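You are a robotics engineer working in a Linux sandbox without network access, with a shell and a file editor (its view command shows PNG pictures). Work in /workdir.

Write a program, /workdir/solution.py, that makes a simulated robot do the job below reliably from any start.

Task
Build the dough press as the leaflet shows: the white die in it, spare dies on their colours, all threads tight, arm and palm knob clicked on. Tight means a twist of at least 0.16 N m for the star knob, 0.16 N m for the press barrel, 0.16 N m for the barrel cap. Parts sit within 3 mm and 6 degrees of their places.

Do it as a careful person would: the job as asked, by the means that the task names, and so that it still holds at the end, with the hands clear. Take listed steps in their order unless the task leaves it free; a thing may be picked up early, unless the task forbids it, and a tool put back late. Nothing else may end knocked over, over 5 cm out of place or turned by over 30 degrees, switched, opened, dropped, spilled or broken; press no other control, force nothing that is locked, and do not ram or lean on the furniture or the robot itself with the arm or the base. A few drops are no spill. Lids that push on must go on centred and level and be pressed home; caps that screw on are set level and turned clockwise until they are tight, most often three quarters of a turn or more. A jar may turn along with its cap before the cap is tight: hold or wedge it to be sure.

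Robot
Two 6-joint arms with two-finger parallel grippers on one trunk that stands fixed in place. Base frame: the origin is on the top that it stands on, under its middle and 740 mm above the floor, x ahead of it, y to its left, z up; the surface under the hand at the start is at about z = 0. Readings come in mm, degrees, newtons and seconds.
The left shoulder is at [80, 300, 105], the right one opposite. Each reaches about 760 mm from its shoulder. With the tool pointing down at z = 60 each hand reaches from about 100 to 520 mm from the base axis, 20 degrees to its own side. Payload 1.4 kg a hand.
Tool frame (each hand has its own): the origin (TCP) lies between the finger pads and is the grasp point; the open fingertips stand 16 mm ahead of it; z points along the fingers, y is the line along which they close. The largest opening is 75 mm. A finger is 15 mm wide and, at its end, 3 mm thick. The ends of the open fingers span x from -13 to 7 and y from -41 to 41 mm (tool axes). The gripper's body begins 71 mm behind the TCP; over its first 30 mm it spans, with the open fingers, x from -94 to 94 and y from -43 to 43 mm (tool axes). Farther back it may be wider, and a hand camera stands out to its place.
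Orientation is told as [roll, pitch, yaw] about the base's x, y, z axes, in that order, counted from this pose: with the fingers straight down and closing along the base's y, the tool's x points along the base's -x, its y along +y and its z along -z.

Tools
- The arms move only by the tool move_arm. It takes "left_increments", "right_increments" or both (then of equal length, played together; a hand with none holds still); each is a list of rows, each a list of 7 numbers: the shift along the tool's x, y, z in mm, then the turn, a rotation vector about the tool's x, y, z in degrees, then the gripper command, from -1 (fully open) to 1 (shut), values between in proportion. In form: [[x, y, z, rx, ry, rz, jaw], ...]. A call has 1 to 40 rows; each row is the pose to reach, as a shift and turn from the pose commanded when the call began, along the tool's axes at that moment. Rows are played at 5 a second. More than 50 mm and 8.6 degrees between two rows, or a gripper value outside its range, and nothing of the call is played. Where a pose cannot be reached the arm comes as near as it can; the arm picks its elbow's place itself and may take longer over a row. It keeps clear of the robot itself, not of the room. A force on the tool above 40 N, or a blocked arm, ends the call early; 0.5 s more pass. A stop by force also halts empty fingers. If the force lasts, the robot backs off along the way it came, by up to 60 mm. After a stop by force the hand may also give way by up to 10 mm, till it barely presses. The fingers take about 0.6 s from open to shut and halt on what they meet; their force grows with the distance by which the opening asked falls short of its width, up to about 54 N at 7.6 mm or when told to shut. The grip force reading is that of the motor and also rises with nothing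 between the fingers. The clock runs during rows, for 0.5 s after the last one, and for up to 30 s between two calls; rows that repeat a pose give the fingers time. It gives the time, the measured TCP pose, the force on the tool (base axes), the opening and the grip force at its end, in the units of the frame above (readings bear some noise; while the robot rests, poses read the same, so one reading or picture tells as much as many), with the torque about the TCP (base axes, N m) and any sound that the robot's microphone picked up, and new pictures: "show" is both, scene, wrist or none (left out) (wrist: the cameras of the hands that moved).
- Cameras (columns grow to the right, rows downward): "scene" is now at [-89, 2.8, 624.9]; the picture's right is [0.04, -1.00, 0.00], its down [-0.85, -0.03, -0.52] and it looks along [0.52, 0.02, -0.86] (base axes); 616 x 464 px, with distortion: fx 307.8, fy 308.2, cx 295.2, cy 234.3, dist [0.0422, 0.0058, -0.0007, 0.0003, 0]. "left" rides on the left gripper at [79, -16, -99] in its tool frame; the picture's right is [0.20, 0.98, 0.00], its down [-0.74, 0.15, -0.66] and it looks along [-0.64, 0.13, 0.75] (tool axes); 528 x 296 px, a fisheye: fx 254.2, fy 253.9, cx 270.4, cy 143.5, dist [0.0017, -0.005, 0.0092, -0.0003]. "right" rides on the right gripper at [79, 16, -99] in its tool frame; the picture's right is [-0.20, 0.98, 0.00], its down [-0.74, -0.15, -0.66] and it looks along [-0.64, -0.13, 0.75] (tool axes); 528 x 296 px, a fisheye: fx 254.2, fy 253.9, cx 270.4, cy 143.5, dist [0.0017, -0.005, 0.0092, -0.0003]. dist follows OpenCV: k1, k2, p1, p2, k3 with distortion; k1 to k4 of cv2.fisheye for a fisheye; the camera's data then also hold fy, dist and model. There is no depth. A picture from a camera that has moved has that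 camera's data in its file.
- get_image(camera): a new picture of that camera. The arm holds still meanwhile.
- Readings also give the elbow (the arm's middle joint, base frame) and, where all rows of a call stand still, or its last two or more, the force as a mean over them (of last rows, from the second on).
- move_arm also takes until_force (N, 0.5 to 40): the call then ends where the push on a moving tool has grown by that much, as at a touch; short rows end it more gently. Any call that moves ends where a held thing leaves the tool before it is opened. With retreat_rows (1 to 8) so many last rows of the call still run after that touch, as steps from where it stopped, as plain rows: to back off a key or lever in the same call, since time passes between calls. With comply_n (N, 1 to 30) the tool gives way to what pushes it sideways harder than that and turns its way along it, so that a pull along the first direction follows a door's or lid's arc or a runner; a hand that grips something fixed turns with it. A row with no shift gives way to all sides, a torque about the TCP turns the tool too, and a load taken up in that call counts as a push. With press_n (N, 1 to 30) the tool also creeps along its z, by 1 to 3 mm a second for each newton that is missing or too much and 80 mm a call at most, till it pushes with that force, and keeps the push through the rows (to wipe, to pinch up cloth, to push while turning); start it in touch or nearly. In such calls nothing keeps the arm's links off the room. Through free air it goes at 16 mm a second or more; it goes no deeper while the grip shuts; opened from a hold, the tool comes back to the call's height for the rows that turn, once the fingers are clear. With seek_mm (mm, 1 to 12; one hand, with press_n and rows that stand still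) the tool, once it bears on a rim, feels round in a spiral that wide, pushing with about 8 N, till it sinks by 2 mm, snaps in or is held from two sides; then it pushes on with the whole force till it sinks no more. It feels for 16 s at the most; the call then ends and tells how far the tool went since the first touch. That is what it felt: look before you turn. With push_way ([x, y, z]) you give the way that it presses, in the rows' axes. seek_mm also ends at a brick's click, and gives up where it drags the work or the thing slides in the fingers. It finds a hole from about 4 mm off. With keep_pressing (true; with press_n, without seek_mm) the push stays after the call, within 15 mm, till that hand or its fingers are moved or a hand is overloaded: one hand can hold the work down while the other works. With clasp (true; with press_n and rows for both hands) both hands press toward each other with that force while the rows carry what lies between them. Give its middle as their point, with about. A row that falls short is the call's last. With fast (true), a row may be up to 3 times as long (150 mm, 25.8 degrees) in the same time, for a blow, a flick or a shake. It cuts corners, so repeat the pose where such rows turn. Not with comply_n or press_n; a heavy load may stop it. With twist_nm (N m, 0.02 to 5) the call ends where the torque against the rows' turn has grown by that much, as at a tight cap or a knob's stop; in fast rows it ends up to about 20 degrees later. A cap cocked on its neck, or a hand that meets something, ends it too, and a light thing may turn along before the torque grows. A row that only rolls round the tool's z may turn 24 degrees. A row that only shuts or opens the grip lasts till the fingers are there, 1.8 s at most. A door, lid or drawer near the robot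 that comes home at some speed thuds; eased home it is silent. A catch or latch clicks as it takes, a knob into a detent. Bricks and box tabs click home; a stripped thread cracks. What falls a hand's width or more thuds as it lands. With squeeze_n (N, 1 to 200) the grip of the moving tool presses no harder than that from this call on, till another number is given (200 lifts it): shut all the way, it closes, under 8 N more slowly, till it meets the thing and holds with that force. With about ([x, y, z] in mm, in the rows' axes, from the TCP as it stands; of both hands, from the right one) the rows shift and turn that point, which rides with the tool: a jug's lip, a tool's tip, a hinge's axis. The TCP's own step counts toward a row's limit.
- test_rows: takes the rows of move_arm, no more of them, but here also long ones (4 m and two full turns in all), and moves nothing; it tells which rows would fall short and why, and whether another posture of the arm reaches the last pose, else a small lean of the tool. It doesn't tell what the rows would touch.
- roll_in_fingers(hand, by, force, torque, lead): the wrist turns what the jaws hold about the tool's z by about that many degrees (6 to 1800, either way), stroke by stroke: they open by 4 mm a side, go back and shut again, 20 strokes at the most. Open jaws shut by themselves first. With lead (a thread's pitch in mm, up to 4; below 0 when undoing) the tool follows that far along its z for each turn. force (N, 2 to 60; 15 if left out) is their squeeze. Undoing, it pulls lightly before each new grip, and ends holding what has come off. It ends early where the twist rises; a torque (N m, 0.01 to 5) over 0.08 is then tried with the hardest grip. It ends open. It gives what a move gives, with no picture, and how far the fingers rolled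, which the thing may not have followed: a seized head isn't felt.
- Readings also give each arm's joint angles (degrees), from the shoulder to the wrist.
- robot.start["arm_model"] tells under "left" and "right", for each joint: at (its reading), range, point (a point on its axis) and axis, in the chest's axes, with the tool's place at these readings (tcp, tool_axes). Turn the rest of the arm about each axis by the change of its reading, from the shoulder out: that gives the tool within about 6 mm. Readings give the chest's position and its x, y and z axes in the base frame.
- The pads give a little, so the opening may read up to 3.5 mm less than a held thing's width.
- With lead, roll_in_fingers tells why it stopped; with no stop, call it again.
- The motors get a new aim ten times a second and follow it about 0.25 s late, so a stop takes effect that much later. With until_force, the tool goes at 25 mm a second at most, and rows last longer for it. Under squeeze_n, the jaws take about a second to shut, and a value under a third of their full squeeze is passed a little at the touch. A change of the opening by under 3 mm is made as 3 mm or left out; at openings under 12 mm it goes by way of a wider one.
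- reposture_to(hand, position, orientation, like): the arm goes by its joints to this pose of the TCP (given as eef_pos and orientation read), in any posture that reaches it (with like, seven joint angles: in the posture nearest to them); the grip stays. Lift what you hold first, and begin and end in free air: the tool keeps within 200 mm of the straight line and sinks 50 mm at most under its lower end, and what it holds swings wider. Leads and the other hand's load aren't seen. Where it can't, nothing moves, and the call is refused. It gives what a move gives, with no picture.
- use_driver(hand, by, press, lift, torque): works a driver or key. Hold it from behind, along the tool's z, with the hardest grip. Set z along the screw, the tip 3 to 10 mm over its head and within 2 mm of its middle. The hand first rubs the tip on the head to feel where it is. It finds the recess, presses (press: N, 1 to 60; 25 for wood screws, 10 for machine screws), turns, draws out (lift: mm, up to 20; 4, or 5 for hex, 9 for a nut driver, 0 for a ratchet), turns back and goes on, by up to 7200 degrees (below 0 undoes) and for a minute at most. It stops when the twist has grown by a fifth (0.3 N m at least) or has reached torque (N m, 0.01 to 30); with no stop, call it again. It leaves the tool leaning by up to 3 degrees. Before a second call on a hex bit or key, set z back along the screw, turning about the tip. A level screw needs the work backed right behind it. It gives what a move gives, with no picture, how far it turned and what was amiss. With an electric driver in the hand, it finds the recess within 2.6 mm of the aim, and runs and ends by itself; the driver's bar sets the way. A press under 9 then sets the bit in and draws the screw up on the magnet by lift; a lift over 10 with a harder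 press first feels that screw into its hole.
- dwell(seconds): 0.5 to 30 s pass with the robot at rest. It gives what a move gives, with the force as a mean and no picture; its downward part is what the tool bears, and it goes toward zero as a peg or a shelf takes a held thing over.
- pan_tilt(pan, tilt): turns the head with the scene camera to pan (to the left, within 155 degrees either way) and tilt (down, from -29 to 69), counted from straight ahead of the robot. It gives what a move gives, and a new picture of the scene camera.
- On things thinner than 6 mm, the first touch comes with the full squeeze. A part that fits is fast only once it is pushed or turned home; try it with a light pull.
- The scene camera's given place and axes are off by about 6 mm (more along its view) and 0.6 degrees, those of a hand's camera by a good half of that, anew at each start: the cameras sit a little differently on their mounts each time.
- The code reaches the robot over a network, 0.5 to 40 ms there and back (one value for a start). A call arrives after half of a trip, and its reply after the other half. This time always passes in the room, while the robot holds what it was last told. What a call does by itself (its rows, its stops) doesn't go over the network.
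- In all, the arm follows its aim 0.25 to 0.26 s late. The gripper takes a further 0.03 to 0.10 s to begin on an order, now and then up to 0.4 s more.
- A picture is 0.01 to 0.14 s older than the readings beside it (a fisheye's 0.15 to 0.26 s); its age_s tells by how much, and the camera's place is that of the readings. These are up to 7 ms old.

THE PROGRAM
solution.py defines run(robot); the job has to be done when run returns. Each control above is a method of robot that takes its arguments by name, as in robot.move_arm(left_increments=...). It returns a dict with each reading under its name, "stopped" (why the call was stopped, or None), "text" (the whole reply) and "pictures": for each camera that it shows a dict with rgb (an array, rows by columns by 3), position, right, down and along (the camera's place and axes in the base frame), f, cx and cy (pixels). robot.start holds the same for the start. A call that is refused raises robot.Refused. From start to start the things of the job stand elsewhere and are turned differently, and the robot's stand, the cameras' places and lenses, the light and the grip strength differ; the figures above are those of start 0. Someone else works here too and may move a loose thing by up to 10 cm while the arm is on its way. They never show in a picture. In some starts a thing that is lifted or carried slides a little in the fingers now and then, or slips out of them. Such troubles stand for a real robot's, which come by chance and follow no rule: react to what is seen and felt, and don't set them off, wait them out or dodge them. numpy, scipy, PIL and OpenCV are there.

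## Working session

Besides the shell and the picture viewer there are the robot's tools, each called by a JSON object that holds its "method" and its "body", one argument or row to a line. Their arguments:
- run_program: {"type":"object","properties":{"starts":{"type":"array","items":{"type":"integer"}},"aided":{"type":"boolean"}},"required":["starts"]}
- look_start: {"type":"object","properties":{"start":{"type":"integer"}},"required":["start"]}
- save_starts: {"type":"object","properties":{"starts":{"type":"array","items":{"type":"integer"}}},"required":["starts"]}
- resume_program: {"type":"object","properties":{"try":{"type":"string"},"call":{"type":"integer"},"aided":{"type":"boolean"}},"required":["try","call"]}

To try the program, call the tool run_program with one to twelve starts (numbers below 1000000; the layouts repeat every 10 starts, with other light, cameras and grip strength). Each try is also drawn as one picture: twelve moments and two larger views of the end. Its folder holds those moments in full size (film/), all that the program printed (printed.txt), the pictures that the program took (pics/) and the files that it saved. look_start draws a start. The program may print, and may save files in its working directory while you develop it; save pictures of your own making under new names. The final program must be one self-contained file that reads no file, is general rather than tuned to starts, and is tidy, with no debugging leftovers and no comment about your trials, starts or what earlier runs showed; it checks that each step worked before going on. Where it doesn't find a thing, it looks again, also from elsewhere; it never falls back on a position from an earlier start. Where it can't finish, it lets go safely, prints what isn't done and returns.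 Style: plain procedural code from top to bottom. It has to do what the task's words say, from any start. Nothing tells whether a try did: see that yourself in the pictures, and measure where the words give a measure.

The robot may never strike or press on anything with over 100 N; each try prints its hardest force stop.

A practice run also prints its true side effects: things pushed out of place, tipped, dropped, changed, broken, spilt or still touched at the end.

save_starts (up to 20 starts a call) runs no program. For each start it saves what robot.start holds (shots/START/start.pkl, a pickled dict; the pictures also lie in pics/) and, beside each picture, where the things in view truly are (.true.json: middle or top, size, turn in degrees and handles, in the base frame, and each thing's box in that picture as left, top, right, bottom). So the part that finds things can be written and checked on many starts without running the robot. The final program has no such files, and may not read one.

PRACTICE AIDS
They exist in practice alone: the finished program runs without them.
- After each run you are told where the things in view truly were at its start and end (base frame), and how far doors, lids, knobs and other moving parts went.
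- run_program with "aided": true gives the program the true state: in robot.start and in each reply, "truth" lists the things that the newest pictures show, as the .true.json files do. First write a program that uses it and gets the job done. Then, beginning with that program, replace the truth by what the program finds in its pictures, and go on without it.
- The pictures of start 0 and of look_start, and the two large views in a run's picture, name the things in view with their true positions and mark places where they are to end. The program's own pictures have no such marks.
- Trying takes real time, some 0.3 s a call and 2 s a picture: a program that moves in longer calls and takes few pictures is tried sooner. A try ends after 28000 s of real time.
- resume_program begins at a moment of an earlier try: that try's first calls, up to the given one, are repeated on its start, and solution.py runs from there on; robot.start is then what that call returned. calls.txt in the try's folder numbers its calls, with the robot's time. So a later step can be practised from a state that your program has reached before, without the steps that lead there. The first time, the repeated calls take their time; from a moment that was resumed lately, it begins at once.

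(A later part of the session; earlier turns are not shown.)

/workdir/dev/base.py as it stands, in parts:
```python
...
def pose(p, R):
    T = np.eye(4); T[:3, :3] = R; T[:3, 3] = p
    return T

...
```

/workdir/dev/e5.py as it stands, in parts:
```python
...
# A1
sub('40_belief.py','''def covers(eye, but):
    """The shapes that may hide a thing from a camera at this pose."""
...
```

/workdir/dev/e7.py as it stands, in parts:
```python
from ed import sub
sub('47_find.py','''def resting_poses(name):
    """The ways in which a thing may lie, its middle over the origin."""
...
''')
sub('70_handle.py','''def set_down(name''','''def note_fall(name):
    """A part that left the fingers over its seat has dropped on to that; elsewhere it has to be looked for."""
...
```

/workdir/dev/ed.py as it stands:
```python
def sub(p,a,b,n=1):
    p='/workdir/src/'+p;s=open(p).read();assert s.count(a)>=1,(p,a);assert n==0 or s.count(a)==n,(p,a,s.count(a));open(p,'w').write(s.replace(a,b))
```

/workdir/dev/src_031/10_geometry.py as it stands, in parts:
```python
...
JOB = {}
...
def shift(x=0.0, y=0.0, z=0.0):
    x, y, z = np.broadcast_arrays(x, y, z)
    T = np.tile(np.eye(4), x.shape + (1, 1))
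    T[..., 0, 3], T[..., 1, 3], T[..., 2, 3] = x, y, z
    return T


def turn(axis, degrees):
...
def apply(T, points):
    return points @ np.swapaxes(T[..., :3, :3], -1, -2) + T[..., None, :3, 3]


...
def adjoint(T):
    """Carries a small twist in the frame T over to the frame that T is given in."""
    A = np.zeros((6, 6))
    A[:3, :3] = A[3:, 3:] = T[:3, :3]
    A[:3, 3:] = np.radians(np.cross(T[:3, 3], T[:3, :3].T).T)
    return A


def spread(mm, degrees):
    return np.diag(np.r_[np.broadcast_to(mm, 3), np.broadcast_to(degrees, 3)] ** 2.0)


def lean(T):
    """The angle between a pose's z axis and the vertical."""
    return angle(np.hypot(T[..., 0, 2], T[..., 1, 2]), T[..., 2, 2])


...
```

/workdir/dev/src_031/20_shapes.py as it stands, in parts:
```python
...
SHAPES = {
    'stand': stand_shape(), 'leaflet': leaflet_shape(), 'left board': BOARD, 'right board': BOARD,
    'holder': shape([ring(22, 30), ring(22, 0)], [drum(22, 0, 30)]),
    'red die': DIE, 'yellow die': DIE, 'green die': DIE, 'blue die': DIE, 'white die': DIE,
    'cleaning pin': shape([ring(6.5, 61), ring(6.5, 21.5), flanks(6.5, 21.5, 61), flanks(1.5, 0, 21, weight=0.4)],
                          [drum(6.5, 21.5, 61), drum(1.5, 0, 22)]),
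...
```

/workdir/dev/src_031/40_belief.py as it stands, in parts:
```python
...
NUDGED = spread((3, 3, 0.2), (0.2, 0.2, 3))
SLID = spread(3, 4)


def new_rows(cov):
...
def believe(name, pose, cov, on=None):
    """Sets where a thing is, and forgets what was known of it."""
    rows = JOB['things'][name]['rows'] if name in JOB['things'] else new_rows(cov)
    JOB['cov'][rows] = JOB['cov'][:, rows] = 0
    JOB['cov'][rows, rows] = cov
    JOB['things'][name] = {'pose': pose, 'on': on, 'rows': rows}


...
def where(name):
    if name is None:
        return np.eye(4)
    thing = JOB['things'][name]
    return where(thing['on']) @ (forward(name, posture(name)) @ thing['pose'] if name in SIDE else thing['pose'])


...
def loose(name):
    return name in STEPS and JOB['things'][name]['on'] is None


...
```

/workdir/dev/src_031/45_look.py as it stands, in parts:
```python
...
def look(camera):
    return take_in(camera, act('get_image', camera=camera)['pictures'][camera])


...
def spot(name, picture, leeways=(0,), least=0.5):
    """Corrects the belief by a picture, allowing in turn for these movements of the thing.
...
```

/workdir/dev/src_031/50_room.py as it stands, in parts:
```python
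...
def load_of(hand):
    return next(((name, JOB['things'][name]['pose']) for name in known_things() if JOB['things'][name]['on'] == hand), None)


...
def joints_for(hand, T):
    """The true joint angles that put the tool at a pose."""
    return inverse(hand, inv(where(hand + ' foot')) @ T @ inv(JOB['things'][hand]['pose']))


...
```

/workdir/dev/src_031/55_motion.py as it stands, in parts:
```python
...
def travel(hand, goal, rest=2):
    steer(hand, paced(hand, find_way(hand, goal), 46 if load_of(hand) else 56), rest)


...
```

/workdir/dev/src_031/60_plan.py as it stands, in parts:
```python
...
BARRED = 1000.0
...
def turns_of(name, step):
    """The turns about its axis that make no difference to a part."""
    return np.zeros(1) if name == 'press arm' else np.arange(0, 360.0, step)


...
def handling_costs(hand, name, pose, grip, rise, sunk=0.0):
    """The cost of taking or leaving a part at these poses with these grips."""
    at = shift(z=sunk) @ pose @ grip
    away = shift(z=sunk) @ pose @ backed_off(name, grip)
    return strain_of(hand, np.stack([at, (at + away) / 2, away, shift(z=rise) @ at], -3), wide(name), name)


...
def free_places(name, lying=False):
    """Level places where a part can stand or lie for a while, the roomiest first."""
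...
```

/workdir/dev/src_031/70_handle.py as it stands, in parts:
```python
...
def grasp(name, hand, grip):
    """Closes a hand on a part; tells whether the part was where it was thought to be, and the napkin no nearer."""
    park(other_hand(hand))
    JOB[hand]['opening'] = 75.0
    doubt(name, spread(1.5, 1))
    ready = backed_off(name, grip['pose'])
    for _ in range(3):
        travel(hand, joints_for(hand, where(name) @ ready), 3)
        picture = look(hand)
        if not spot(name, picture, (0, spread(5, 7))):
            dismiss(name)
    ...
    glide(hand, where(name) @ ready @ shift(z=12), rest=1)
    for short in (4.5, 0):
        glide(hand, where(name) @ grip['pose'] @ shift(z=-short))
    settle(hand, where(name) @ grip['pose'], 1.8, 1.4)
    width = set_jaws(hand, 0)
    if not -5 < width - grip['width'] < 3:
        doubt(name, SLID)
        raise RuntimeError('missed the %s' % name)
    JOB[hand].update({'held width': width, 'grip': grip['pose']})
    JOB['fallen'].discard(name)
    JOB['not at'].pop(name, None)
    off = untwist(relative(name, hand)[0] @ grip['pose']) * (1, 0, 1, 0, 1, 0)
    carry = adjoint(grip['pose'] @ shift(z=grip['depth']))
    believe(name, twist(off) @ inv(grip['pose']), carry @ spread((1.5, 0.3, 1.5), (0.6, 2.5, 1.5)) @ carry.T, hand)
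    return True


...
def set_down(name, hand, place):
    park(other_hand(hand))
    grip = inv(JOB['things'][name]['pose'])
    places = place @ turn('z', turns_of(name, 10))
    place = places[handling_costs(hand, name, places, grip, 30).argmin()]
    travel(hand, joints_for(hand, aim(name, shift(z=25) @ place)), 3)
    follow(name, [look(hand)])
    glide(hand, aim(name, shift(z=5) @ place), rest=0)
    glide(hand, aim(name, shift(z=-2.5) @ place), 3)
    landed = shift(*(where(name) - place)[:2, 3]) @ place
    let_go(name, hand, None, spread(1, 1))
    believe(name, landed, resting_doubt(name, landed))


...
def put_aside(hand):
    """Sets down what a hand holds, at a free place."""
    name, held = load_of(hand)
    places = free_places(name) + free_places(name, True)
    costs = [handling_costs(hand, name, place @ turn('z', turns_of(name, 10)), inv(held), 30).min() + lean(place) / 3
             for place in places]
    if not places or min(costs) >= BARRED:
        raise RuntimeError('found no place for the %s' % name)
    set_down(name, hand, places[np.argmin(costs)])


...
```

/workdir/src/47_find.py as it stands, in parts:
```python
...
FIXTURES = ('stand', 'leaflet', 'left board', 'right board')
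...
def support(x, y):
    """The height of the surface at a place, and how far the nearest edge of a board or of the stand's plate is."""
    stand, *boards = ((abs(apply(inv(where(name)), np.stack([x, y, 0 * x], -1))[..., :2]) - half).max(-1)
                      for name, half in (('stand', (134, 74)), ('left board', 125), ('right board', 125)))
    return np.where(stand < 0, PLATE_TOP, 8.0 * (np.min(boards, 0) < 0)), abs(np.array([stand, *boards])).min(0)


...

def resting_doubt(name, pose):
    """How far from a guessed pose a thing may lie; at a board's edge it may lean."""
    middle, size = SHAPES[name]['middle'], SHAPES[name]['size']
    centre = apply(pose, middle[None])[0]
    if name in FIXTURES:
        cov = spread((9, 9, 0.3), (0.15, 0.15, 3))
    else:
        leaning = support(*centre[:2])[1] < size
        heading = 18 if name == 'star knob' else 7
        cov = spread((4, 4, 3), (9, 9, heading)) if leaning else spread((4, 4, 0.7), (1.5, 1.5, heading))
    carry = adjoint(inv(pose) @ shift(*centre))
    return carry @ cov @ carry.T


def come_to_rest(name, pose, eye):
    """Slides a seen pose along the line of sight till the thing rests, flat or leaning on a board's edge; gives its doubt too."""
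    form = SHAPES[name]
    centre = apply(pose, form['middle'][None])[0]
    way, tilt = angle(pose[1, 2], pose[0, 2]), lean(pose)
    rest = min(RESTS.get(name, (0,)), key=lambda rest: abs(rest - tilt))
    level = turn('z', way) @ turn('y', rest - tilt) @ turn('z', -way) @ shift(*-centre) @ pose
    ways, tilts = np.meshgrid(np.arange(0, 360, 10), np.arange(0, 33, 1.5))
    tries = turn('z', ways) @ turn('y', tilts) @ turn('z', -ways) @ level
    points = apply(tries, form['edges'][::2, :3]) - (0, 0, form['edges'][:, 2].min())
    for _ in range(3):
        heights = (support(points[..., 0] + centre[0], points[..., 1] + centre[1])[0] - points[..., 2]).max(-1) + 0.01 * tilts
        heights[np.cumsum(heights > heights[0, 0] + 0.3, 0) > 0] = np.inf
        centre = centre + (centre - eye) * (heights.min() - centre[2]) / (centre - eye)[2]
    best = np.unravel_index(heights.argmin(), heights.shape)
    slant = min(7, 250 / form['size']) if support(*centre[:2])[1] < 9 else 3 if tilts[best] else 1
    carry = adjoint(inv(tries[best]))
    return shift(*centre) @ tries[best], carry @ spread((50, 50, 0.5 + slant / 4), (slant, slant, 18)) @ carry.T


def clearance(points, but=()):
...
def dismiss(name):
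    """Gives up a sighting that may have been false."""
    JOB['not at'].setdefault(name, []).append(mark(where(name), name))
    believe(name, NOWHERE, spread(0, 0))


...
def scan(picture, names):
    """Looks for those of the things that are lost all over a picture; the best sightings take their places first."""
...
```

```bash
cd /workdir/dev; export OMP_NUM_THREADS=1; cat ../src/50_room.py; cat > /tmp/e.py <<'EOF'
from ed import sub
sub('40_belief.py',"""SLID = spread(3, 4)
""","""SLID = spread(3, 4)
LEVEL = spread((4, 4, 0.7), (1.5, 1.5, 7))
""")
sub('47_find.py','''def resting_doubt(name, pose):
    """How far from a guessed pose a thing may lie; at a board's edge it may lean."""
    middle, size = SHAPES[name]['middle'], SHAPES[name]['size']
    centre = apply(pose, middle[None])[0]
    if name in FIXTURES:
        cov = spread((9, 9, 0.3), (0.15, 0.15, 3))
    else:
        leaning = support(*centre[:2])[1] < size
        heading = 18 if name == 'star knob' else 7
        cov = spread((4, 4, 3), (9, 9, heading)) if leaning else spread((4, 4, 0.7), (1.5, 1.5, heading))
    carry = adjoint(inv(pose) @ shift(*centre))
    return carry @ cov @ carry.T
''','''def about_middle(name, pose, cov):
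    """Turns an uncertainty along the base's axes at a thing's middle into one of its pose."""
    carry = adjoint(inv(pose) @ shift(*apply(pose, SHAPES[name]['middle'][None])[0]))
    return carry @ cov @ carry.T


def resting_doubt(name, pose):
    """How far from a guessed pose a thing may lie; at a board's edge it may lean."""
    if name in FIXTURES:
        return about_middle(name, pose, spread((9, 9, 0.3), (0.15, 0.15, 3)))
    leaning = support(*apply(pose, SHAPES[name]['middle'][None])[0, :2])[1] < SHAPES[name]['size']
    return about_middle(name, pose, LEVEL + leaning * spread((0, 0, 3), (9, 9, 0)) + (name == 'star knob') * spread(0, (0, 0, 17)))
''')
sub('70_handle.py','''    """Closes a hand on a part; tells whether the part was where it was thought to be, and the napkin no nearer."""
''','''    """Closes a hand on a part, unless a look from near shows that this grip will not do; tells whether it did."""
''')
sub('70_handle.py','''    for _ in range(3):
        travel(hand, joints_for(hand, where(name) @ ready), 3)
        picture = look(hand)
        if not spot(name, picture, (0, spread(5, 7))):
            dismiss(name)
            scan(picture, [name])
            return False
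        if norm((where(name) @ ready - where(hand))[:3, 3]) < 9:
            break
''','''    leeway = about_middle(name, where(name), 2 * LEVEL) if lean(where(name)) > 45 else spread(5, 7)
    for share in (1, 0.3, 0.1):
        travel(hand, joints_for(hand, where(name) @ ready), 3)
        picture = look(hand)
        if not spot(name, picture, (0, share * leeway)):
            dismiss(name)
            scan(picture, [name])
            return False
        if loose(name) and handling_costs(hand, name, where(name)[None], grip['pose'], 30)[0] >= BARRED:
            return False
        if norm((where(name) @ ready - where(hand))[:3, 3]) < 9:
            break
''')
sub('70_handle.py',"""    JOB[hand].update({'held width': width, 'grip': grip['pose']})""","""    JOB[hand].update({'held width': width, 'grip': grip['pose'], 'taken at': [where(name)] * loose(name)})""")
sub('70_handle.py',"""    believe(name, landed, resting_doubt(name, landed))""","""    believe(name, landed, about_middle(name, landed, LEVEL))""")
sub('70_handle.py','''    """Sets down what a hand holds, at a free place."""
    name, held = load_of(hand)
    places = free_places(name) + free_places(name, True)
    costs = [handling_costs(hand, name, place @ turn('z', turns_of(name, 10)), inv(held), 30).min() + lean(place) / 3
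             for place in places]
    if not places or min(costs) >= BARRED:
        raise RuntimeError('found no place for the %s' % name)
    set_down(name, hand, places[np.argmin(costs)])
''','''    """Sets down what a hand holds, at a free place or else where it was taken."""
    name, held = load_of(hand)
    for places in (free_places(name) + free_places(name, True), JOB[hand]['taken at']):
        costs = [handling_costs(hand, name, place @ turn('z', turns_of(name, 10)), inv(held), 30).min() + lean(place) / 3
                 for place in places]
        if places and min(costs) < BARRED:
            return set_down(name, hand, places[np.argmin(costs)])
    raise RuntimeError('found no place for the %s' % name)
''')
EOF
PYTHONPATH=. python3 /tmp/e.py; python3 build.py f1.py; (python3 sim.py 103 | tail -5) & (python3 sim.py 207 | tail -5); wait
```

```text
# ---------------------------------------------------------------- room for the arms

LINK_BALLS = {1: [(0, 0, z, 42) for z in (0, 55, 110, 165, 215, 264)],
              2: [(-60, 0, z, 40) for z in (30, 85, 140, 195, 245)] + [(-42, 0, 0, 48)],
              3: [(0, 0, 37, 40), (0, 0, 74, 40), (-38, 0, 40, 34), (-60, 0, 72, 42)]}
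HAND_BALLS = [(-44, 0, -135, 36), (-44, 0, -105, 36), (-78, 0, -100, 20)]
HAND_BALLS += [(x, y, -82, 20) for x in (-78, -44, -10) for y in (-27, 0, 27)]
CAMERA_BALLS = [(79, -16, -101, 21), (45, -12, -116, 13), (15, -6, -130, 13)]
TIP = 17.0
FINGER_BALLS = [(4.7, 1.4, TIP - 2, 2), (-4.3, 1.4, TIP - 2, 2), (4, 2.2, 3, 3), (-11, 2, 3, 3), (3, 3.2, -10, 4.5),
                (-21, 2.5, -10, 4.5), (0, 7, -28, 8), (-17, 7, -28, 8), (-34, 6, -28, 8), (-5, 14, -54, 16), (-30, 14, -54, 16),
                (-55, 11, -50, 14), (-79, 13, -62, 17)]
POLE = [drum(50, 0, 50), drum(36, 0, 105, -12), hull([(x - z * 0.267, y, z) for x, y in corners(24, 24) for z in (0, 700)])]
PLATES = {hand: [prism(corners(36, 100, 60, 300 * s), 0, 6)] for hand, s in SIDE.items()}
BASES = {hand: [drum(42, 0, 105, 60, 300 * s)] for hand, s in SIDE.items()}
TRUNK = {'solids': sum([*BASES.values(), *PLATES.values()], POLE), 'middle': np.zeros(3), 'size': 1000}
SHUNNED = [drum(48, 0, 80)] + [hull([(x, y, z) for x, y in corners(30, 115, 60, 300 * s) for z in (0, 35)]
                                    + [*ring(56, 88, 60, 300 * s)[::10, :3]]) for s in SIDE.values()]
LINKS = sum(map(len, LINK_BALLS.values()))
BULK = LINKS + len(HAND_BALLS) + len(CAMERA_BALLS)
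FAR = 60.0
PARKED = np.array([0, -35, 95, 15, 90, 0.0])


def other_hand(hand):
    return 'left' if hand == 'right' else 'right'


def arm_balls(hand, q, opening, load=None):
    """Balls that cover an arm: their centres and radii. Those of the links come first, those of fingers and load last."""
    frames = link_frames(hand, inverse(hand, where(hand + ' foot') @ forward(hand, q)))
    fingers = np.array(FINGER_BALLS) + (0, opening / 2, 0, 0)
    tool = [HAND_BALLS, np.array(CAMERA_BALLS) * (1, SIDE[hand], 1, 1), fingers, fingers * (1, -1, 1, 1)]
    if load:
        points = edge_points(SHAPES[load[0]], shift(300, 0, 300))
        points = apply(load[1], points[::max(1, len(points) // 40)])
        tool.append(np.c_[points, np.zeros(len(points))])
    groups = {k: np.array(balls, float) for k, balls in {**LINK_BALLS, 6: np.vstack(tool)}.items()}
    return (np.concatenate([apply(frames[k], balls[:, :3]) for k, balls in groups.items()], -2),
            np.concatenate([balls[:, 3] for balls in groups.values()]))


def load_of(hand):
    return next(((name, JOB['things'][name]['pose']) for name in known_things() if JOB['things'][name]['on'] == hand), None)


def room(hand, q, opening, load=None, skip=(), finger_worth=1.0, others=None):
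    """The least gap between an arm at these true joint angles and all else; gaps at fingertips and load may count for more.

    The other arm counts, with a margin, in the given postures or else in its present one. The zones round the robot's
    feet, which it may refuse to enter, count as a narrow gap.
    """
    centres, radii = arm_balls(hand, q, opening, load)
    other = other_hand(hand)
    gaps = np.minimum(centres[..., 2], distance(POLE + PLATES[hand] + PLATES[other] + BASES[other], centres))
    gaps[..., 2:] = np.minimum(gaps[..., 2:], (JOB['walls'] - centres[..., 2:, :2]).min(-1))
    own = norm(centres[..., LINKS:, None, :] - centres[..., None, :4, :], axis=-1).min(-1) - radii[0]
    wary = np.maximum(np.minimum(own - 10, distance(SHUNNED, centres[..., LINKS:, :])), radii[LINKS:] + 1)
    gaps[..., LINKS:] = np.min([gaps[..., LINKS:], own, wary, distance(BASES[hand], centres[..., LINKS:, :])], 0)
    for name in known_things():
        if name not in skip and JOB['things'][name]['on'] != hand:
            form, T = SHAPES[name], where(name)
            near = norm(centres - apply(T, form['middle'][None]), axis=-1) < form['size'] + radii + FAR
            gaps[near] = np.minimum(gaps[near], distance(form['solids'], apply(inv(T), centres[near])))
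    theirs, sizes = arm_balls(other, others or [posture(other)], JOB[other]['opening'])
    margins = np.where(np.arange(len(sizes)) < 4, 22, 32)
    for centre, radius in zip(theirs[:, sizes > 7].reshape(-1, 3), np.tile((sizes + margins)[sizes > 7], len(theirs))):
        if abs(centre[1] - np.clip(centre[1], centres[..., 1].min(), centres[..., 1].max())) < 170:
            gaps = np.minimum(gaps, norm(centres - centre, axis=-1) - radius)
    gaps = gaps - radii
    gaps[..., radii < 9] *= finger_worth
    return np.minimum(gaps[..., 1:].min(-1), FAR)


def joints_for(hand, T):
    """The true joint angles that put the tool at a pose."""
    return inverse(hand, inv(where(hand + ' foot')) @ T @ inv(JOB['things'][hand]['pose']))


def slack(hand, q):
    """How far, in degrees, the motors are from their limits and the wrist from the first axis."""
    motors = q - (posture(hand) - JOB[hand]['motors'])
    pitches = np.radians(np.cumsum(motors[..., 1:4], -1))
    out = SHOULDER + (np.sin(pitches) * (UPPER_ARM, FOREARM, WRIST)).sum(-1) - FOREARM_RISE * np.cos(pitches[..., 1])
    return np.minimum(np.minimum(motors - LOWEST, HIGHEST - motors).min(-1), (out - 105) / 3)


def find_way(hand, goal):
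    """A smooth way in joint space that keeps clear of things, bent at random till it does."""
    start, load = posture(hand), load_of(hand)
    opening = JOB['reading'][hand + '_opening'] if load else JOB[hand]['opening']
    along = np.linspace(0, 1, int(np.clip(abs(goal - start).max() / 2.5, 8, 36)))[:, None]
    straight = start + along * (goal - start)
    bows = np.sin(np.pi * along * (1, 2, 3)) / (1, 2, 3)
    ends = room(hand, straight[[0, -1]], opening, load)
    strayed = np.minimum(along, 1 - along)[:, 0] * len(along) * 4
    wanted = np.minimum(32, np.where(along[:, 0] < 0.5, ends[0], ends[1]) + strayed)
    least = min(0, *slack(hand, straight[[0, -1]]))
    random = np.random.default_rng(len(along) + int(JOB['reading']['time']))
    best = np.zeros((3, 6))
    for k, scatter in enumerate((0, 6, 12, 20, 10, 5, 3) + (30, 15, 8, 4) * 4):
        tries = best + scatter * random.normal(size=(70 if k else 1, 3, 6)) * random.uniform(0.2, 1, (70 if k else 1, 1, 1))
        tries[0] = best
        ways = straight + bows @ tries
        gaps = room(hand, ways, opening, load)
        lack = np.maximum(wanted - gaps, 0) + 8 * np.maximum(least - slack(hand, ways), 0)
        costs = (lack ** 2).mean(1) + 0.2 * lack.max(1) ** 2 + 0.25 * norm(np.diff(ways, axis=1), axis=2).sum(1)
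        i = costs.argmin()
        best = tries[i]
        fair = (gaps[i] >= np.minimum(wanted - 3, 10)).all() and slack(hand, ways[i]).min() > least - 2
        if lack[i].max() < 4 and k in (0, 4, 5) or fair and k >= 6:
            return ways[i]
    raise RuntimeError('found no clear way for the %s arm' % hand)


2182 lines
the dough press is built
[615] real 84 s, sim 859 s, cpu 84 s
{}
the dough press is built
[598] real 92 s, sim 848 s, cpu 90 s
{}
```

{"method": "run_program", "body": {
  "starts": [301,302,304,309],
  "aided": true
}}

```text
start 301: the program ran to its end; ended at 1220 s after 684 calls; force stops 0; side effects: none; picture: runs/032_start301/film.png
truly, at the start (base frame, mm): dough press stand middle [233.0, 76.0, 60.0], turned -90.0 degrees; green press die middle [274.0, 502.0, 14.0], turned 163.0 degrees; white press die middle [361.0, 187.0, 6.0], turned -29.0 degrees; red press die middle [349.0, 378.0, 14.0], turned 107.0 degrees; blue press die middle [508.0, 375.0, 7.0], turned -45.0 degrees; yellow press die middle [260.0, 379.0, 14.0], turned -180.0 degrees; steel drip cup middle [417.0, 588.0, 17.0], turned 47.0 degrees; cleaning pin middle [183.0, 297.0, 39.0], turned -180.0 degrees; press plunger middle [368.0, -33.0, 58.0], turned -30.0 degrees; press arm middle [283.0, -128.0, 18.0], turned -13.0 degrees; star knob middle [1.0, -123.0, 10.0], turned 173.0 degrees; press barrel middle [398.0, -435.0, 29.0], turned -47.0 degrees; barrel cap middle [159.0, -403.0, 8.0], turned -2.0 degrees; palm knob middle [92.0, -57.0, 17.0], turned -101.0 degrees; die board middle [260.0, 379.0, 15.0], turned -90.0 degrees; press parts board middle [260.0, -206.0, 4.0], turned -90.0 degrees
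truly, at the end (base frame, mm): dough press stand middle [233.0, 77.0, 60.0], turned -91.0 degrees; green press die middle [191.0, 45.0, 18.0], turned 72.0 degrees; red press die middle [192.0, 176.0, 18.0], turned -33.0 degrees; blue press die middle [190.0, -22.0, 18.0], turned -152.0 degrees; yellow press die middle [192.0, 110.0, 18.0], turned 49.0 degrees; steel drip cup middle [269.0, 47.0, 29.0], turned -24.0 degrees; cleaning pin middle [277.0, -36.0, 48.0], turned -31.0 degrees; press plunger middle [268.0, 46.0, 180.0], turned -21.0 degrees; press arm middle [269.0, 83.0, 105.0], turned -91.0 degrees; star knob middle [270.0, 136.0, 117.0], turned -50.0 degrees; press barrel middle [269.0, 46.0, 150.0], turned -111.0 degrees; barrel cap middle [269.0, 46.0, 188.0], turned 139.0 degrees; palm knob middle [268.0, 46.0, 240.0], turned -162.0 degrees
the dough press is built
[684] real 2015 s, sim 1220 s, cpu 183 s

start 302: the program ran to its end; ended at 1258 s after 681 calls; force stops 0; side effects: none; picture: runs/032_start302/film.png
truly, at the start (base frame, mm): dough press stand middle [282.0, 236.0, 60.0], turned -90.0 degrees; green press die middle [417.0, 593.0, 14.0], turned 107.0 degrees; white press die middle [414.0, 258.0, 6.0], turned 117.0 degrees; red press die middle [435.0, 426.0, 13.0], turned -138.0 degrees; blue press die middle [357.0, 679.0, 14.0], turned 100.0 degrees; yellow press die middle [311.0, 554.0, 14.0], turned -179.0 degrees; steel drip cup middle [230.0, 613.0, 25.0], turned -179.0 degrees; cleaning pin middle [235.0, 472.0, 39.0], turned -179.0 degrees; press plunger middle [492.0, -34.0, 58.0], turned -36.0 degrees; press arm middle [434.0, 90.0, 16.0], turned 89.0 degrees; star knob middle [195.0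, -32.0, 18.0], turned -20.0 degrees; press barrel middle [365.0, -61.0, 37.0], turned -166.0 degrees; barrel cap middle [377.0, -242.0, 8.0], turned -129.0 degrees; palm knob middle [427.0, -135.0, 25.0], turned -170.0 degrees; dough press leaflet middle [586.0, 248.0, 133.0], turned -90.0 degrees; press parts board middle [310.0, -56.0, 4.0], turned -90.0 degrees
truly, at the end (base frame, mm): dough press stand middle [282.0, 236.0, 60.0], turned -90.0 degrees; green press die middle [239.0, 204.0, 18.0], turned 36.0 degrees; red press die middle [240.0, 335.0, 18.0], turned -135.0 degrees; blue press die middle [239.0, 137.0, 18.0], turned -109.0 degrees; yellow press die middle [241.0, 268.0, 18.0], turned 31.0 degrees; steel drip cup middle [318.0, 205.0, 29.0], turned 51.0 degrees; cleaning pin middle [326.0, 123.0, 48.0], turned 100.0 degrees; press plunger middle [317.0, 206.0, 180.0], turned -29.0 degrees; press arm middle [317.0, 242.0, 105.0], turned -91.0 degrees; star knob middle [318.0, 296.0, 117.0], turned 40.0 degrees; press barrel middle [317.0, 206.0, 150.0], turned 176.0 degrees; barrel cap middle [317.0, 206.0, 188.0], turned -61.0 degrees; palm knob middle [317.0, 206.0, 240.0], turned -140.0 degrees
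the dough press is built
[681] real 2003 s, sim 1258 s, cpu 171 s

start 304: the program ran to its end; ended at 1221 s after 723 calls; force stops 0; side effects: none; picture: runs/032_start304/film.png
truly, at the start (base frame, mm): dough press stand middle [285.0, 93.0, 60.0], turned -94.0 degrees; green press die middle [521.0, 532.0, 6.0], turned 6.0 degrees; white press die middle [422.0, 181.0, 6.0], turned 116.0 degrees; red press die middle [453.0, 400.0, 10.0], turned 170.0 degrees; blue press die middle [306.0, 479.0, 14.0], turned -99.0 degrees; yellow press die middle [310.0, 379.0, 14.0], turned -180.0 degrees; steel drip cup middle [230.0, 439.0, 25.0], turned -180.0 degrees; cleaning pin middle [233.0, 297.0, 39.0], turned -180.0 degrees; press plunger middle [155.0, -258.0, 58.0], turned -173.0 degrees; press arm middle [480.0, -382.0, 10.0], turned -179.0 degrees; star knob middle [263.0, -404.0, 10.0], turned -126.0 degrees; press barrel middle [391.0, -122.0, 37.0], turned 73.0 degrees; barrel cap middle [203.0, -162.0, 16.0], turned 148.0 degrees; palm knob middle [500.0, -193.0, 17.0], turned -153.0 degrees; die board middle [310.0, 379.0, 15.0], turned -90.0 degrees; press parts board middle [319.0, -202.0, 4.0], turned -90.0 degrees
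truly, at the end (base frame, mm): dough press stand middle [285.0, 93.0, 60.0], turned -94.0 degrees; green press die middle [241.0, 62.0, 18.0], turned -59.0 degrees; red press die middle [249.0, 195.0, 18.0], turned 47.0 degrees; blue press die middle [237.0, -2.0, 18.0], turned 167.0 degrees; yellow press die middle [246.0, 128.0, 18.0], turned 56.0 degrees; steel drip cup middle [319.0, 60.0, 29.0], turned 66.0 degrees; cleaning pin middle [322.0, -22.0, 48.0], turned 96.0 degrees; press plunger middle [319.0, 61.0, 180.0], turned -78.0 degrees; press arm middle [321.0, 97.0, 105.0], turned -94.0 degrees; star knob middle [325.0, 150.0, 117.0], turned 36.0 degrees; press barrel middle [319.0, 60.0, 150.0], turned -169.0 degrees; barrel cap middle [319.0, 60.0, 188.0], turned -175.0 degrees; palm knob middle [319.0, 61.0, 240.0], turned -116.0 degrees
the dough press is built
[723] real 1964 s, sim 1221 s, cpu 199 s

start 309: the program ran to its end; ended at 1373 s after 799 calls; force stops 0; side effects: none; picture: runs/032_start309/film.png
truly, at the start (base frame, mm): dough press stand middle [295.0, 87.0, 60.0], turned -90.0 degrees; green press die middle [395.0, 380.0, 14.0], turned 148.0 degrees; white press die middle [484.0, 347.0, 6.0], turned -8.0 degrees; red press die middle [380.0, 262.0, 14.0], turned 87.0 degrees; blue press die middle [573.0, 349.0, 6.0], turned -129.0 degrees; yellow press die middle [310.0, 379.0, 14.0], turned -180.0 degrees; steel drip cup middle [380.0, 534.0, 17.0], turned -20.0 degrees; cleaning pin middle [233.0, 297.0, 39.0], turned -180.0 degrees; press plunger middle [205.0, -330.0, 66.0], turned -153.0 degrees; press arm middle [424.0, -163.0, 18.0], turned -84.0 degrees; star knob middle [138.0,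 -15.0, 10.0], turned -107.0 degrees; press barrel middle [201.0, -110.0, 36.0], turned 118.0 degrees; barrel cap middle [426.0, -8.0, 8.0], turned 98.0 degrees; palm knob middle [495.0, -372.0, 17.0], turned 77.0 degrees; die board middle [310.0, 379.0, 15.0], turned -90.0 degrees; press parts board middle [315.0, -206.0, 4.0], turned -87.0 degrees
truly, at the end (base frame, mm): dough press stand middle [295.0, 87.0, 60.0], turned -90.0 degrees; green press die middle [253.0, 54.0, 18.0], turned 78.0 degrees; red press die middle [253.0, 186.0, 18.0], turned -53.0 degrees; blue press die middle [254.0, -13.0, 18.0], turned 140.0 degrees; yellow press die middle [253.0, 120.0, 18.0], turned 60.0 degrees; steel drip cup middle [331.0, 57.0, 29.0], turned -150.0 degrees; cleaning pin middle [340.0, -25.0, 48.0], turned 104.0 degrees; press plunger middle [332.0, 57.0, 180.0], turned -88.0 degrees; press arm middle [332.0, 94.0, 105.0], turned -90.0 degrees; star knob middle [331.0, 147.0, 117.0], turned -59.0 degrees; press barrel middle [332.0, 57.0, 150.0], turned 2.0 degrees; barrel cap middle [332.0, 57.0, 188.0], turned 78.0 degrees; palm knob middle [332.0, 57.0, 240.0], turned 148.0 degrees
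the dough press is built
[799] real 2270 s, sim 1372 s, cpu 224 s
```

View /workdir/runs/032_start309/film.png

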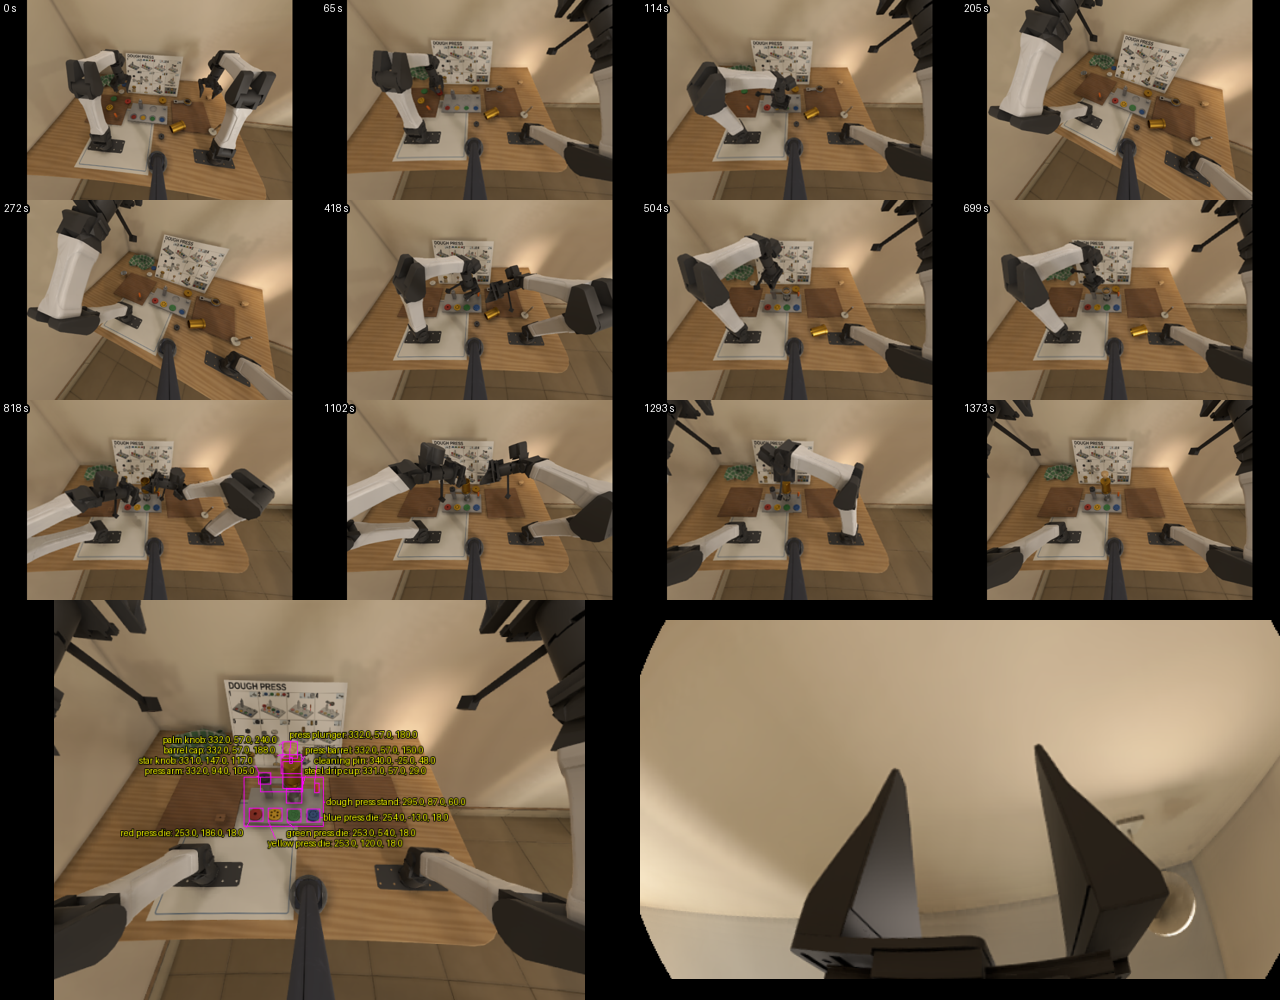

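```bash
cd /workdir/runs; for s in 301 302 304 309; do echo == $s; grep -E "<< fit_part|>> (set_down|fold_napkin|surround|take_hold)|<< grasp.*False|TROUBLE" 032_start$s/log.txt | awk '{printf "%s %s %s %s %s| ", $1,$3=="<<"?"":">>",$4=="fit_part"?"":$4,$5,$6}'; echo; grep -E "swing -[12] " 032_start$s/log.txt | sed 's/.*\] *swing/swing/' | cut -c1-110; done; ls 032_start309 | grep -v '^v' | head -30
```

```text
== 301
[49   red die| [75   yellow die| [102   green die| [107 >> fold_napkin . | [148   blue die| [175   cleaning pin| [205   drip cup| [249   press arm| [355   star knob| [383   white die| [492   barrel | [521   plunger | [531 >> set_down barrel cap| [649   barrel cap| [681   palm knob| 
swing -2 short 1.5 [-3.4 -1.5 -0.8] h 0.1 tq [-0.07, 0.32, 0.27] grip 50.6 
swing -2 short 2.8 [-2.8 -1.1 -0.7] h 0.1 tq [-0.03, 0.32, 0.7] grip 50.3 
swing -2 short 0.8 [ 1.1 -0.8 -1.4] h 0.0 tq [0.15, 0.24, 0.39] grip 51.2 
swing -2 short 0.1 [ 1.5 -0.7 -1.4] h 0.0 tq [0.01, 0.21, 0.42] grip 50.7 
swing -2 short 0.3 [ 1.7 -0.5 -1.3] h 0.0 tq [-0.26, 0.35, 0.43] grip 50.8 
swing -2 short -0.5 [ 1.6 -0.8 -1.4] h 0.0 tq [0.08, -0.17, 0.42] grip 51.1 
swing -2 short 0.1 [ 1.5 -0.7 -1.4] h 0.0 tq [-0.1, -0.09, 0.43] grip 50.8 
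swing -2 short -0.0 [ 0.9 -0.5 -1.4] h 0.0 tq [-0.08, -0.18, 0.63] grip 51.4 
swing -2 short 1.7 [-1.3 -0.9 -0.5] h 0.0 tq [-0.01, -0.05, 0.3] grip 50.3 
swing -2 short 2.4 [-0.6 -0.1 -0.6] h 0.0 tq [0.41, 0.08, 0.99] grip 50.8 
== 302
[27  grasp red die| [54   red die| [81   yellow die| [109   green die| [139   blue die| [169   cleaning pin| [198   drip cup| [210 >> set_down press arm| [254   press arm| [361   star knob| [390   white die| [514   barrel | [543   plunger | [646   barrel cap| [678   palm knob| 
swing -2 short 1.7 [-0.1  0.8 -0.8] h 0.1 tq [-0.15, -0.06, 0.29] grip 55.4 
swing -2 short 3.0 [-0.1  0.8 -0.7] h 0.1 tq [-0.23, 0.05, 0.57] grip 56.1 
swing -2 short 1.5 [ 1.4 -1.2 -1.1] h 0.0 tq [0.06, -0.43, 0.86] grip 55.9 
swing -2 short 1.2 [ 0.6 -3.4  0.5] h 0.0 tq [-0.07, 0.15, 0.3] grip 55.9 
swing -2 short 2.2 [ 0.8 -3.   0.6] h 0.0 tq [0.26, -0.19, 1.04] grip 55.6 
== 304
[51   red die| [79   yellow die| [92 >> fold_napkin . | [136   green die| [164   blue die| [192   cleaning pin| [220   drip cup| [230 >> set_down press arm| [277   press arm| [287 >> set_down star knob| [388   star knob| [416   white die| [432 >> set_down barrel left| [536   barrel | [570   plunger | [681   barrel cap| [720   palm knob| 
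swing -2 short 1.5 [-1.9  0.1 -0.3] h 0.2 tq [-0.11, 0.01, 0.2] grip 49.4 
swing -2 short 2.8 [-1.9  0.1 -0.3] h 0.2 tq [-0.25, 0.23, 0.54] grip 50.2 
swing -2 short 1.4 [ 0.9 -0.9 -2.4] h 0.0 tq [0.21, -0.16, 0.41] grip 49.7 
swing -2 short 2.7 [ 0.9 -1.  -2.3] h 0.0 tq [0.44, -0.34, 0.85] grip 50.0 
swing -2 short 1.4 [ 0.6 -0.9  0.5] h 0.9 tq [0.12, -0.26, 0.4] grip 49.8 
swing -2 short 2.4 [ 0.6 -0.8  0.3] h 0.9 tq [0.19, -0.63, 0.9] grip 49.7 
== 309
[48   red die| [75   yellow die| [103   green die| [108 >> fold_napkin . | [123 >> fold_napkin . | [138 >> fold_napkin . | [189   blue die| [226   cleaning pin| [254   drip cup| [296   press arm| [425   star knob| [462   white die| [597   barrel | [627   plunger | [760   barrel cap| [796   palm knob| 
swing -2 short 1.4 [ 0.8 -0.5  0.2] h 0.2 tq [-0.1, -0.05, 0.24] grip 53.5 
swing -2 short 2.8 [ 0.6 -0.5  0.2] h 0.2 tq [-0.11, -0.07, 0.58] grip 53.9 
swing -2 short 0.3 [ 1.2 -0.3 -2.5] h 0.0 tq [0.17, 0.1, 0.42] grip 54.0 
swing -2 short 0.0 [ 1.3 -0.9 -2.8] h 0.0 tq [0.11, 0.22, 0.41] grip 53.4 
swing -2 short 0.0 [ 2.  -0.8 -3.2] h 0.0 tq [0.28, 0.07, 0.82] grip 53.6 
swing -2 short 1.1 [ 1.2  2.1 -0.2] h 0.1 tq [-0.16, 0.04, 0.25] grip 53.1 
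swing -2 short 2.4 [ 1.2  2.1 -0. ] h 0.1 tq [-0.02, 0.26, 0.82] grip 52.5 
calls.txt
film
film.png
log.txt
pics
printed.txt
snap022.pkl
snap049.pkl
snap076.pkl
snap104.pkl
snap190.pkl
snap227.pkl
snap255.pkl
snap297.pkl
snap426.pkl
snap463.pkl
snap598.pkl
snap628.pkl
snap761.pkl
solution.py
steers.pkl
```

```bash
cd /workdir/runs; awk -F'[][ ]' '$2>=410 && $2<=492' 032_start301/log.txt | grep -E "swing|STUDY|move" | grep -vE "squeeze" | cut -c1-200 | grep -E "swing|STUDY|torque"; echo; awk -F'[][ ]' '$2>=490 && $2<=597' 032_start309/log.txt | grep -E "swing|STUDY|torque" | cut -c1-200; cat 032_start309/printed.txt | head; head -5 032_start309/calls.txt
```

```text
[413 705s]   == STUDY barrel [0.  0.  5.7] tilt [ 0.1 -0.2] sd [0.28, 0.26, 0.2] barrel c=[269.0, 46.0, 156.0] yaw -111.0 tilt 0 (call 413)
[417 708s]   == STUDY barrel [-0.2  0.1  5.8] tilt [ 0.3 -0.2] sd [0.28, 0.24, 0.19] barrel c=[269.0, 46.0, 156.0] yaw -111.0 tilt 0 (call 417)
[420 720s]       swing -85 short 0.3 [-0.4 -0.6  5.9] h 5.3 tq [-0.01, 0.07, 0.09] grip 21.4 
[426 739s]       swing -135 short 0.5 [ 0.5 -0.8  6.5] h 4.5 tq [-0.04, 0.02, 0.1] grip 21.4 
[432 756s]       swing -135 short 0.3 [ 0.1 -1.2  3.2] h 3.8 tq [-0.13, 0.22, 0.09] grip 19.5 
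[438 776s]       swing -135 short -0.0 [ 1.4 -0.6  3. ] h 3.0 tq [0.09, 0.19, 0.1] grip 19.8 
[445 798s]       swing -135 short -0.2 [ 0.4 -0.6  2.5] h 2.3 tq [0.27, 0.11, 0.09] grip 20.1 
[451 816s]       swing -135 short 0.3 [ 1.2 -1.7  0.3] h 1.5 tq [0.05, 0.06, 0.13] grip 17.8 
[457 836s]       swing -135 short 0.1 [ 0.4 -1.3 -0.2] h 0.8 tq [0.09, 0.11, 0.06] grip 21.7 
[462 851s]       swing -135 short 0.7 [ 0.8 -1.4 -0.2] h 0.0 tq [-0.14, 0.15, 0.09] grip 20.4 
[468 868s]       swing -135 short 0.5 [ 0.2 -1.4 -0.5] h 0.0 tq [-0.01, 0.2, 0.13] grip 20.0 
[474 885s]    move r 37 {'fast': False, 'twist_nm': 0.3} [269.5  46.1 167.3] e [ 72.  -3. 114.  19. 131.  31.] F [-0.8, 4.6, 3.1] [0.12, 0.04, -0.2] op 51.8 stopped in row 28 (right hand): the torque 
[474 885s]       swing -135 short 27.5 [ 2.2 -0.8 -1. ] h 0.0 tq [0.12, 0.04, -0.2] grip 19.9 STOP
[477 888s]       swing -2 short 0.8 [ 1.1 -0.8 -1.4] h 0.0 tq [0.15, 0.24, 0.39] grip 51.2 
[478 889s]       swing -2 short 0.1 [ 1.5 -0.7 -1.4] h 0.0 tq [0.01, 0.21, 0.42] grip 50.7 
[479 890s]       swing -2 short 0.3 [ 1.7 -0.5 -1.3] h 0.0 tq [-0.26, 0.35, 0.43] grip 50.8 
[480 891s]       swing -2 short -0.5 [ 1.6 -0.8 -1.4] h 0.0 tq [0.08, -0.17, 0.42] grip 51.1 
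[481 892s]       swing -2 short 0.1 [ 1.5 -0.7 -1.4] h 0.0 tq [-0.1, -0.09, 0.43] grip 50.8 
[482 894s]       swing -2 short -0.0 [ 0.9 -0.5 -1.4] h 0.0 tq [-0.08, -0.18, 0.63] grip 51.4 
[490 904s]   == STUDY barrel [ 0.2  0.1 -0.7] tilt [0.3 0. ] sd [0.33, 0.37, 0.39] barrel c=[269.0, 46.0, 150.0] yaw -111.0 tilt 0 (call 490)
[492 904s]   == STUDY barrel [ 0.3  0.  -0.8] tilt [ 0.4 -0.1] sd [0.32, 0.37, 0.35] barrel c=[269.0, 46.0, 150.0] yaw -111.0 tilt 0 (call 492)

[490 818s]   == STUDY barrel [-1.5 -1.3  8.9] tilt [-0.2 -0.1] sd [0.26, 0.23, 0.2] barrel c=[330.0, 59.0, 159.0] yaw 3.0 tilt 0 (call 490)
[495 823s]   == STUDY barrel [0.5 0.2 5.4] tilt [ 0.2 -0. ] sd [0.25, 0.23, 0.2] barrel c=[332.0, 57.0, 156.0] yaw 2.0 tilt 0 (call 495)
[499 827s]   == STUDY barrel [ 0.1 -0.1  5.7] tilt [0.6 0. ] sd [0.25, 0.22, 0.2] barrel c=[332.0, 57.0, 156.0] yaw 2.0 tilt 0 (call 499)
[502 836s]       swing -70 short 0.4 [ 0.5 -1.   4. ] h 5.5 tq [0.12, 0.03, 0.11] grip 22.6 
[508 851s]       swing -95 short 0.6 [ 0.8 -0.9  3.6] h 4.9 tq [0.21, -0.09, 0.14] grip 21.8 
[514 866s]       swing -95 short 0.4 [ 1.4 -0.8  4.4] h 4.4 tq [0.05, -0.16, 0.1] grip 22.2 
[520 881s]       swing -95 short 0.4 [ 2.  -0.5  1.3] h 3.9 tq [0.12, -0.12, 0.13] grip 20.0 
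[526 895s]       swing -95 short 0.5 [ 2.  -0.7  0.9] h 3.4 tq [0.13, -0.18, 0.09] grip 21.2 
[532 909s]       swing -95 short 0.7 [ 2.1 -0.5  1.7] h 2.8 tq [0.03, -0.18, 0.13] grip 21.8 
[538 925s]       swing -95 short 0.6 [ 2.1 -0.4  1.9] h 2.3 tq [0.03, 0.08, 0.16] grip 21.6 
[544 941s]       swing -95 short 0.8 [ 2.4 -0.8  0.1] h 1.8 tq [0.08, -0.13, 0.12] grip 21.0 
[550 957s]       swing -95 short 0.6 [ 2.8 -0.6  0.5] h 1.3 tq [0.07, -0.08, 0.15] grip 18.1 
[557 972s]       swing -95 short 0.3 [ 1.5 -1.1 -3.1] h 0.7 tq [0.18, 0.09, 0.09] grip 21.7 
[563 987s]       swing -95 short 0.6 [ 2.1 -0.9 -2. ] h 0.2 tq [0.07, 0.09, 0.14] grip 20.4 
[570 1003s]       swing -95 short 0.4 [ 0.6 -0.8 -2.6] h 0.0 tq [0.17, -0.17, 0.1] grip 20.3 
[576 1017s]       swing -95 short 0.3 [ 2.7 -0.6  0.1] h 0.0 tq [0.1, 0.13, 0.12] grip 22.3 
[583 1034s]       swing -95 short 0.4 [ 0.9 -0.9 -3.4] h 0.0 tq [0.09, 0.09, 0.39] grip 20.1 
[585 1036s]       swing -2 short 0.3 [ 1.2 -0.3 -2.5] h 0.0 tq [0.17, 0.1, 0.42] grip 54.0 
[586 1038s]       swing -2 short 0.0 [ 1.3 -0.9 -2.8] h 0.0 tq [0.11, 0.22, 0.41] grip 53.4 
[587 1039s]       swing -2 short 0.0 [ 2.  -0.8 -3.2] h 0.0 tq [0.28, 0.07, 0.82] grip 53.6 
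[595 1050s]   == STUDY barrel [ 0.   0.3 -0.9] tilt [-0.1  0.3] sd [0.3, 0.33, 0.25] barrel c=[332.0, 57.0, 150.0] yaw 2.0 tilt 0 (call 595)
[597 1050s]   == STUDY barrel [-0.1  0.3 -1.1] tilt [-0.   0.2] sd [0.27, 0.3, 0.21] barrel c=[332.0, 57.0, 150.0] yaw 2.0 tilt 0 (call 597)
the dough press is built
[799] real 2270 s, sim 1372 s, cpu 224 s
1 3.1 s reposture_to
2 5.7 s move_arm
3 6.4 s reposture_to
4 8.9 s move_arm
5 10.2 s pan_tilt
```

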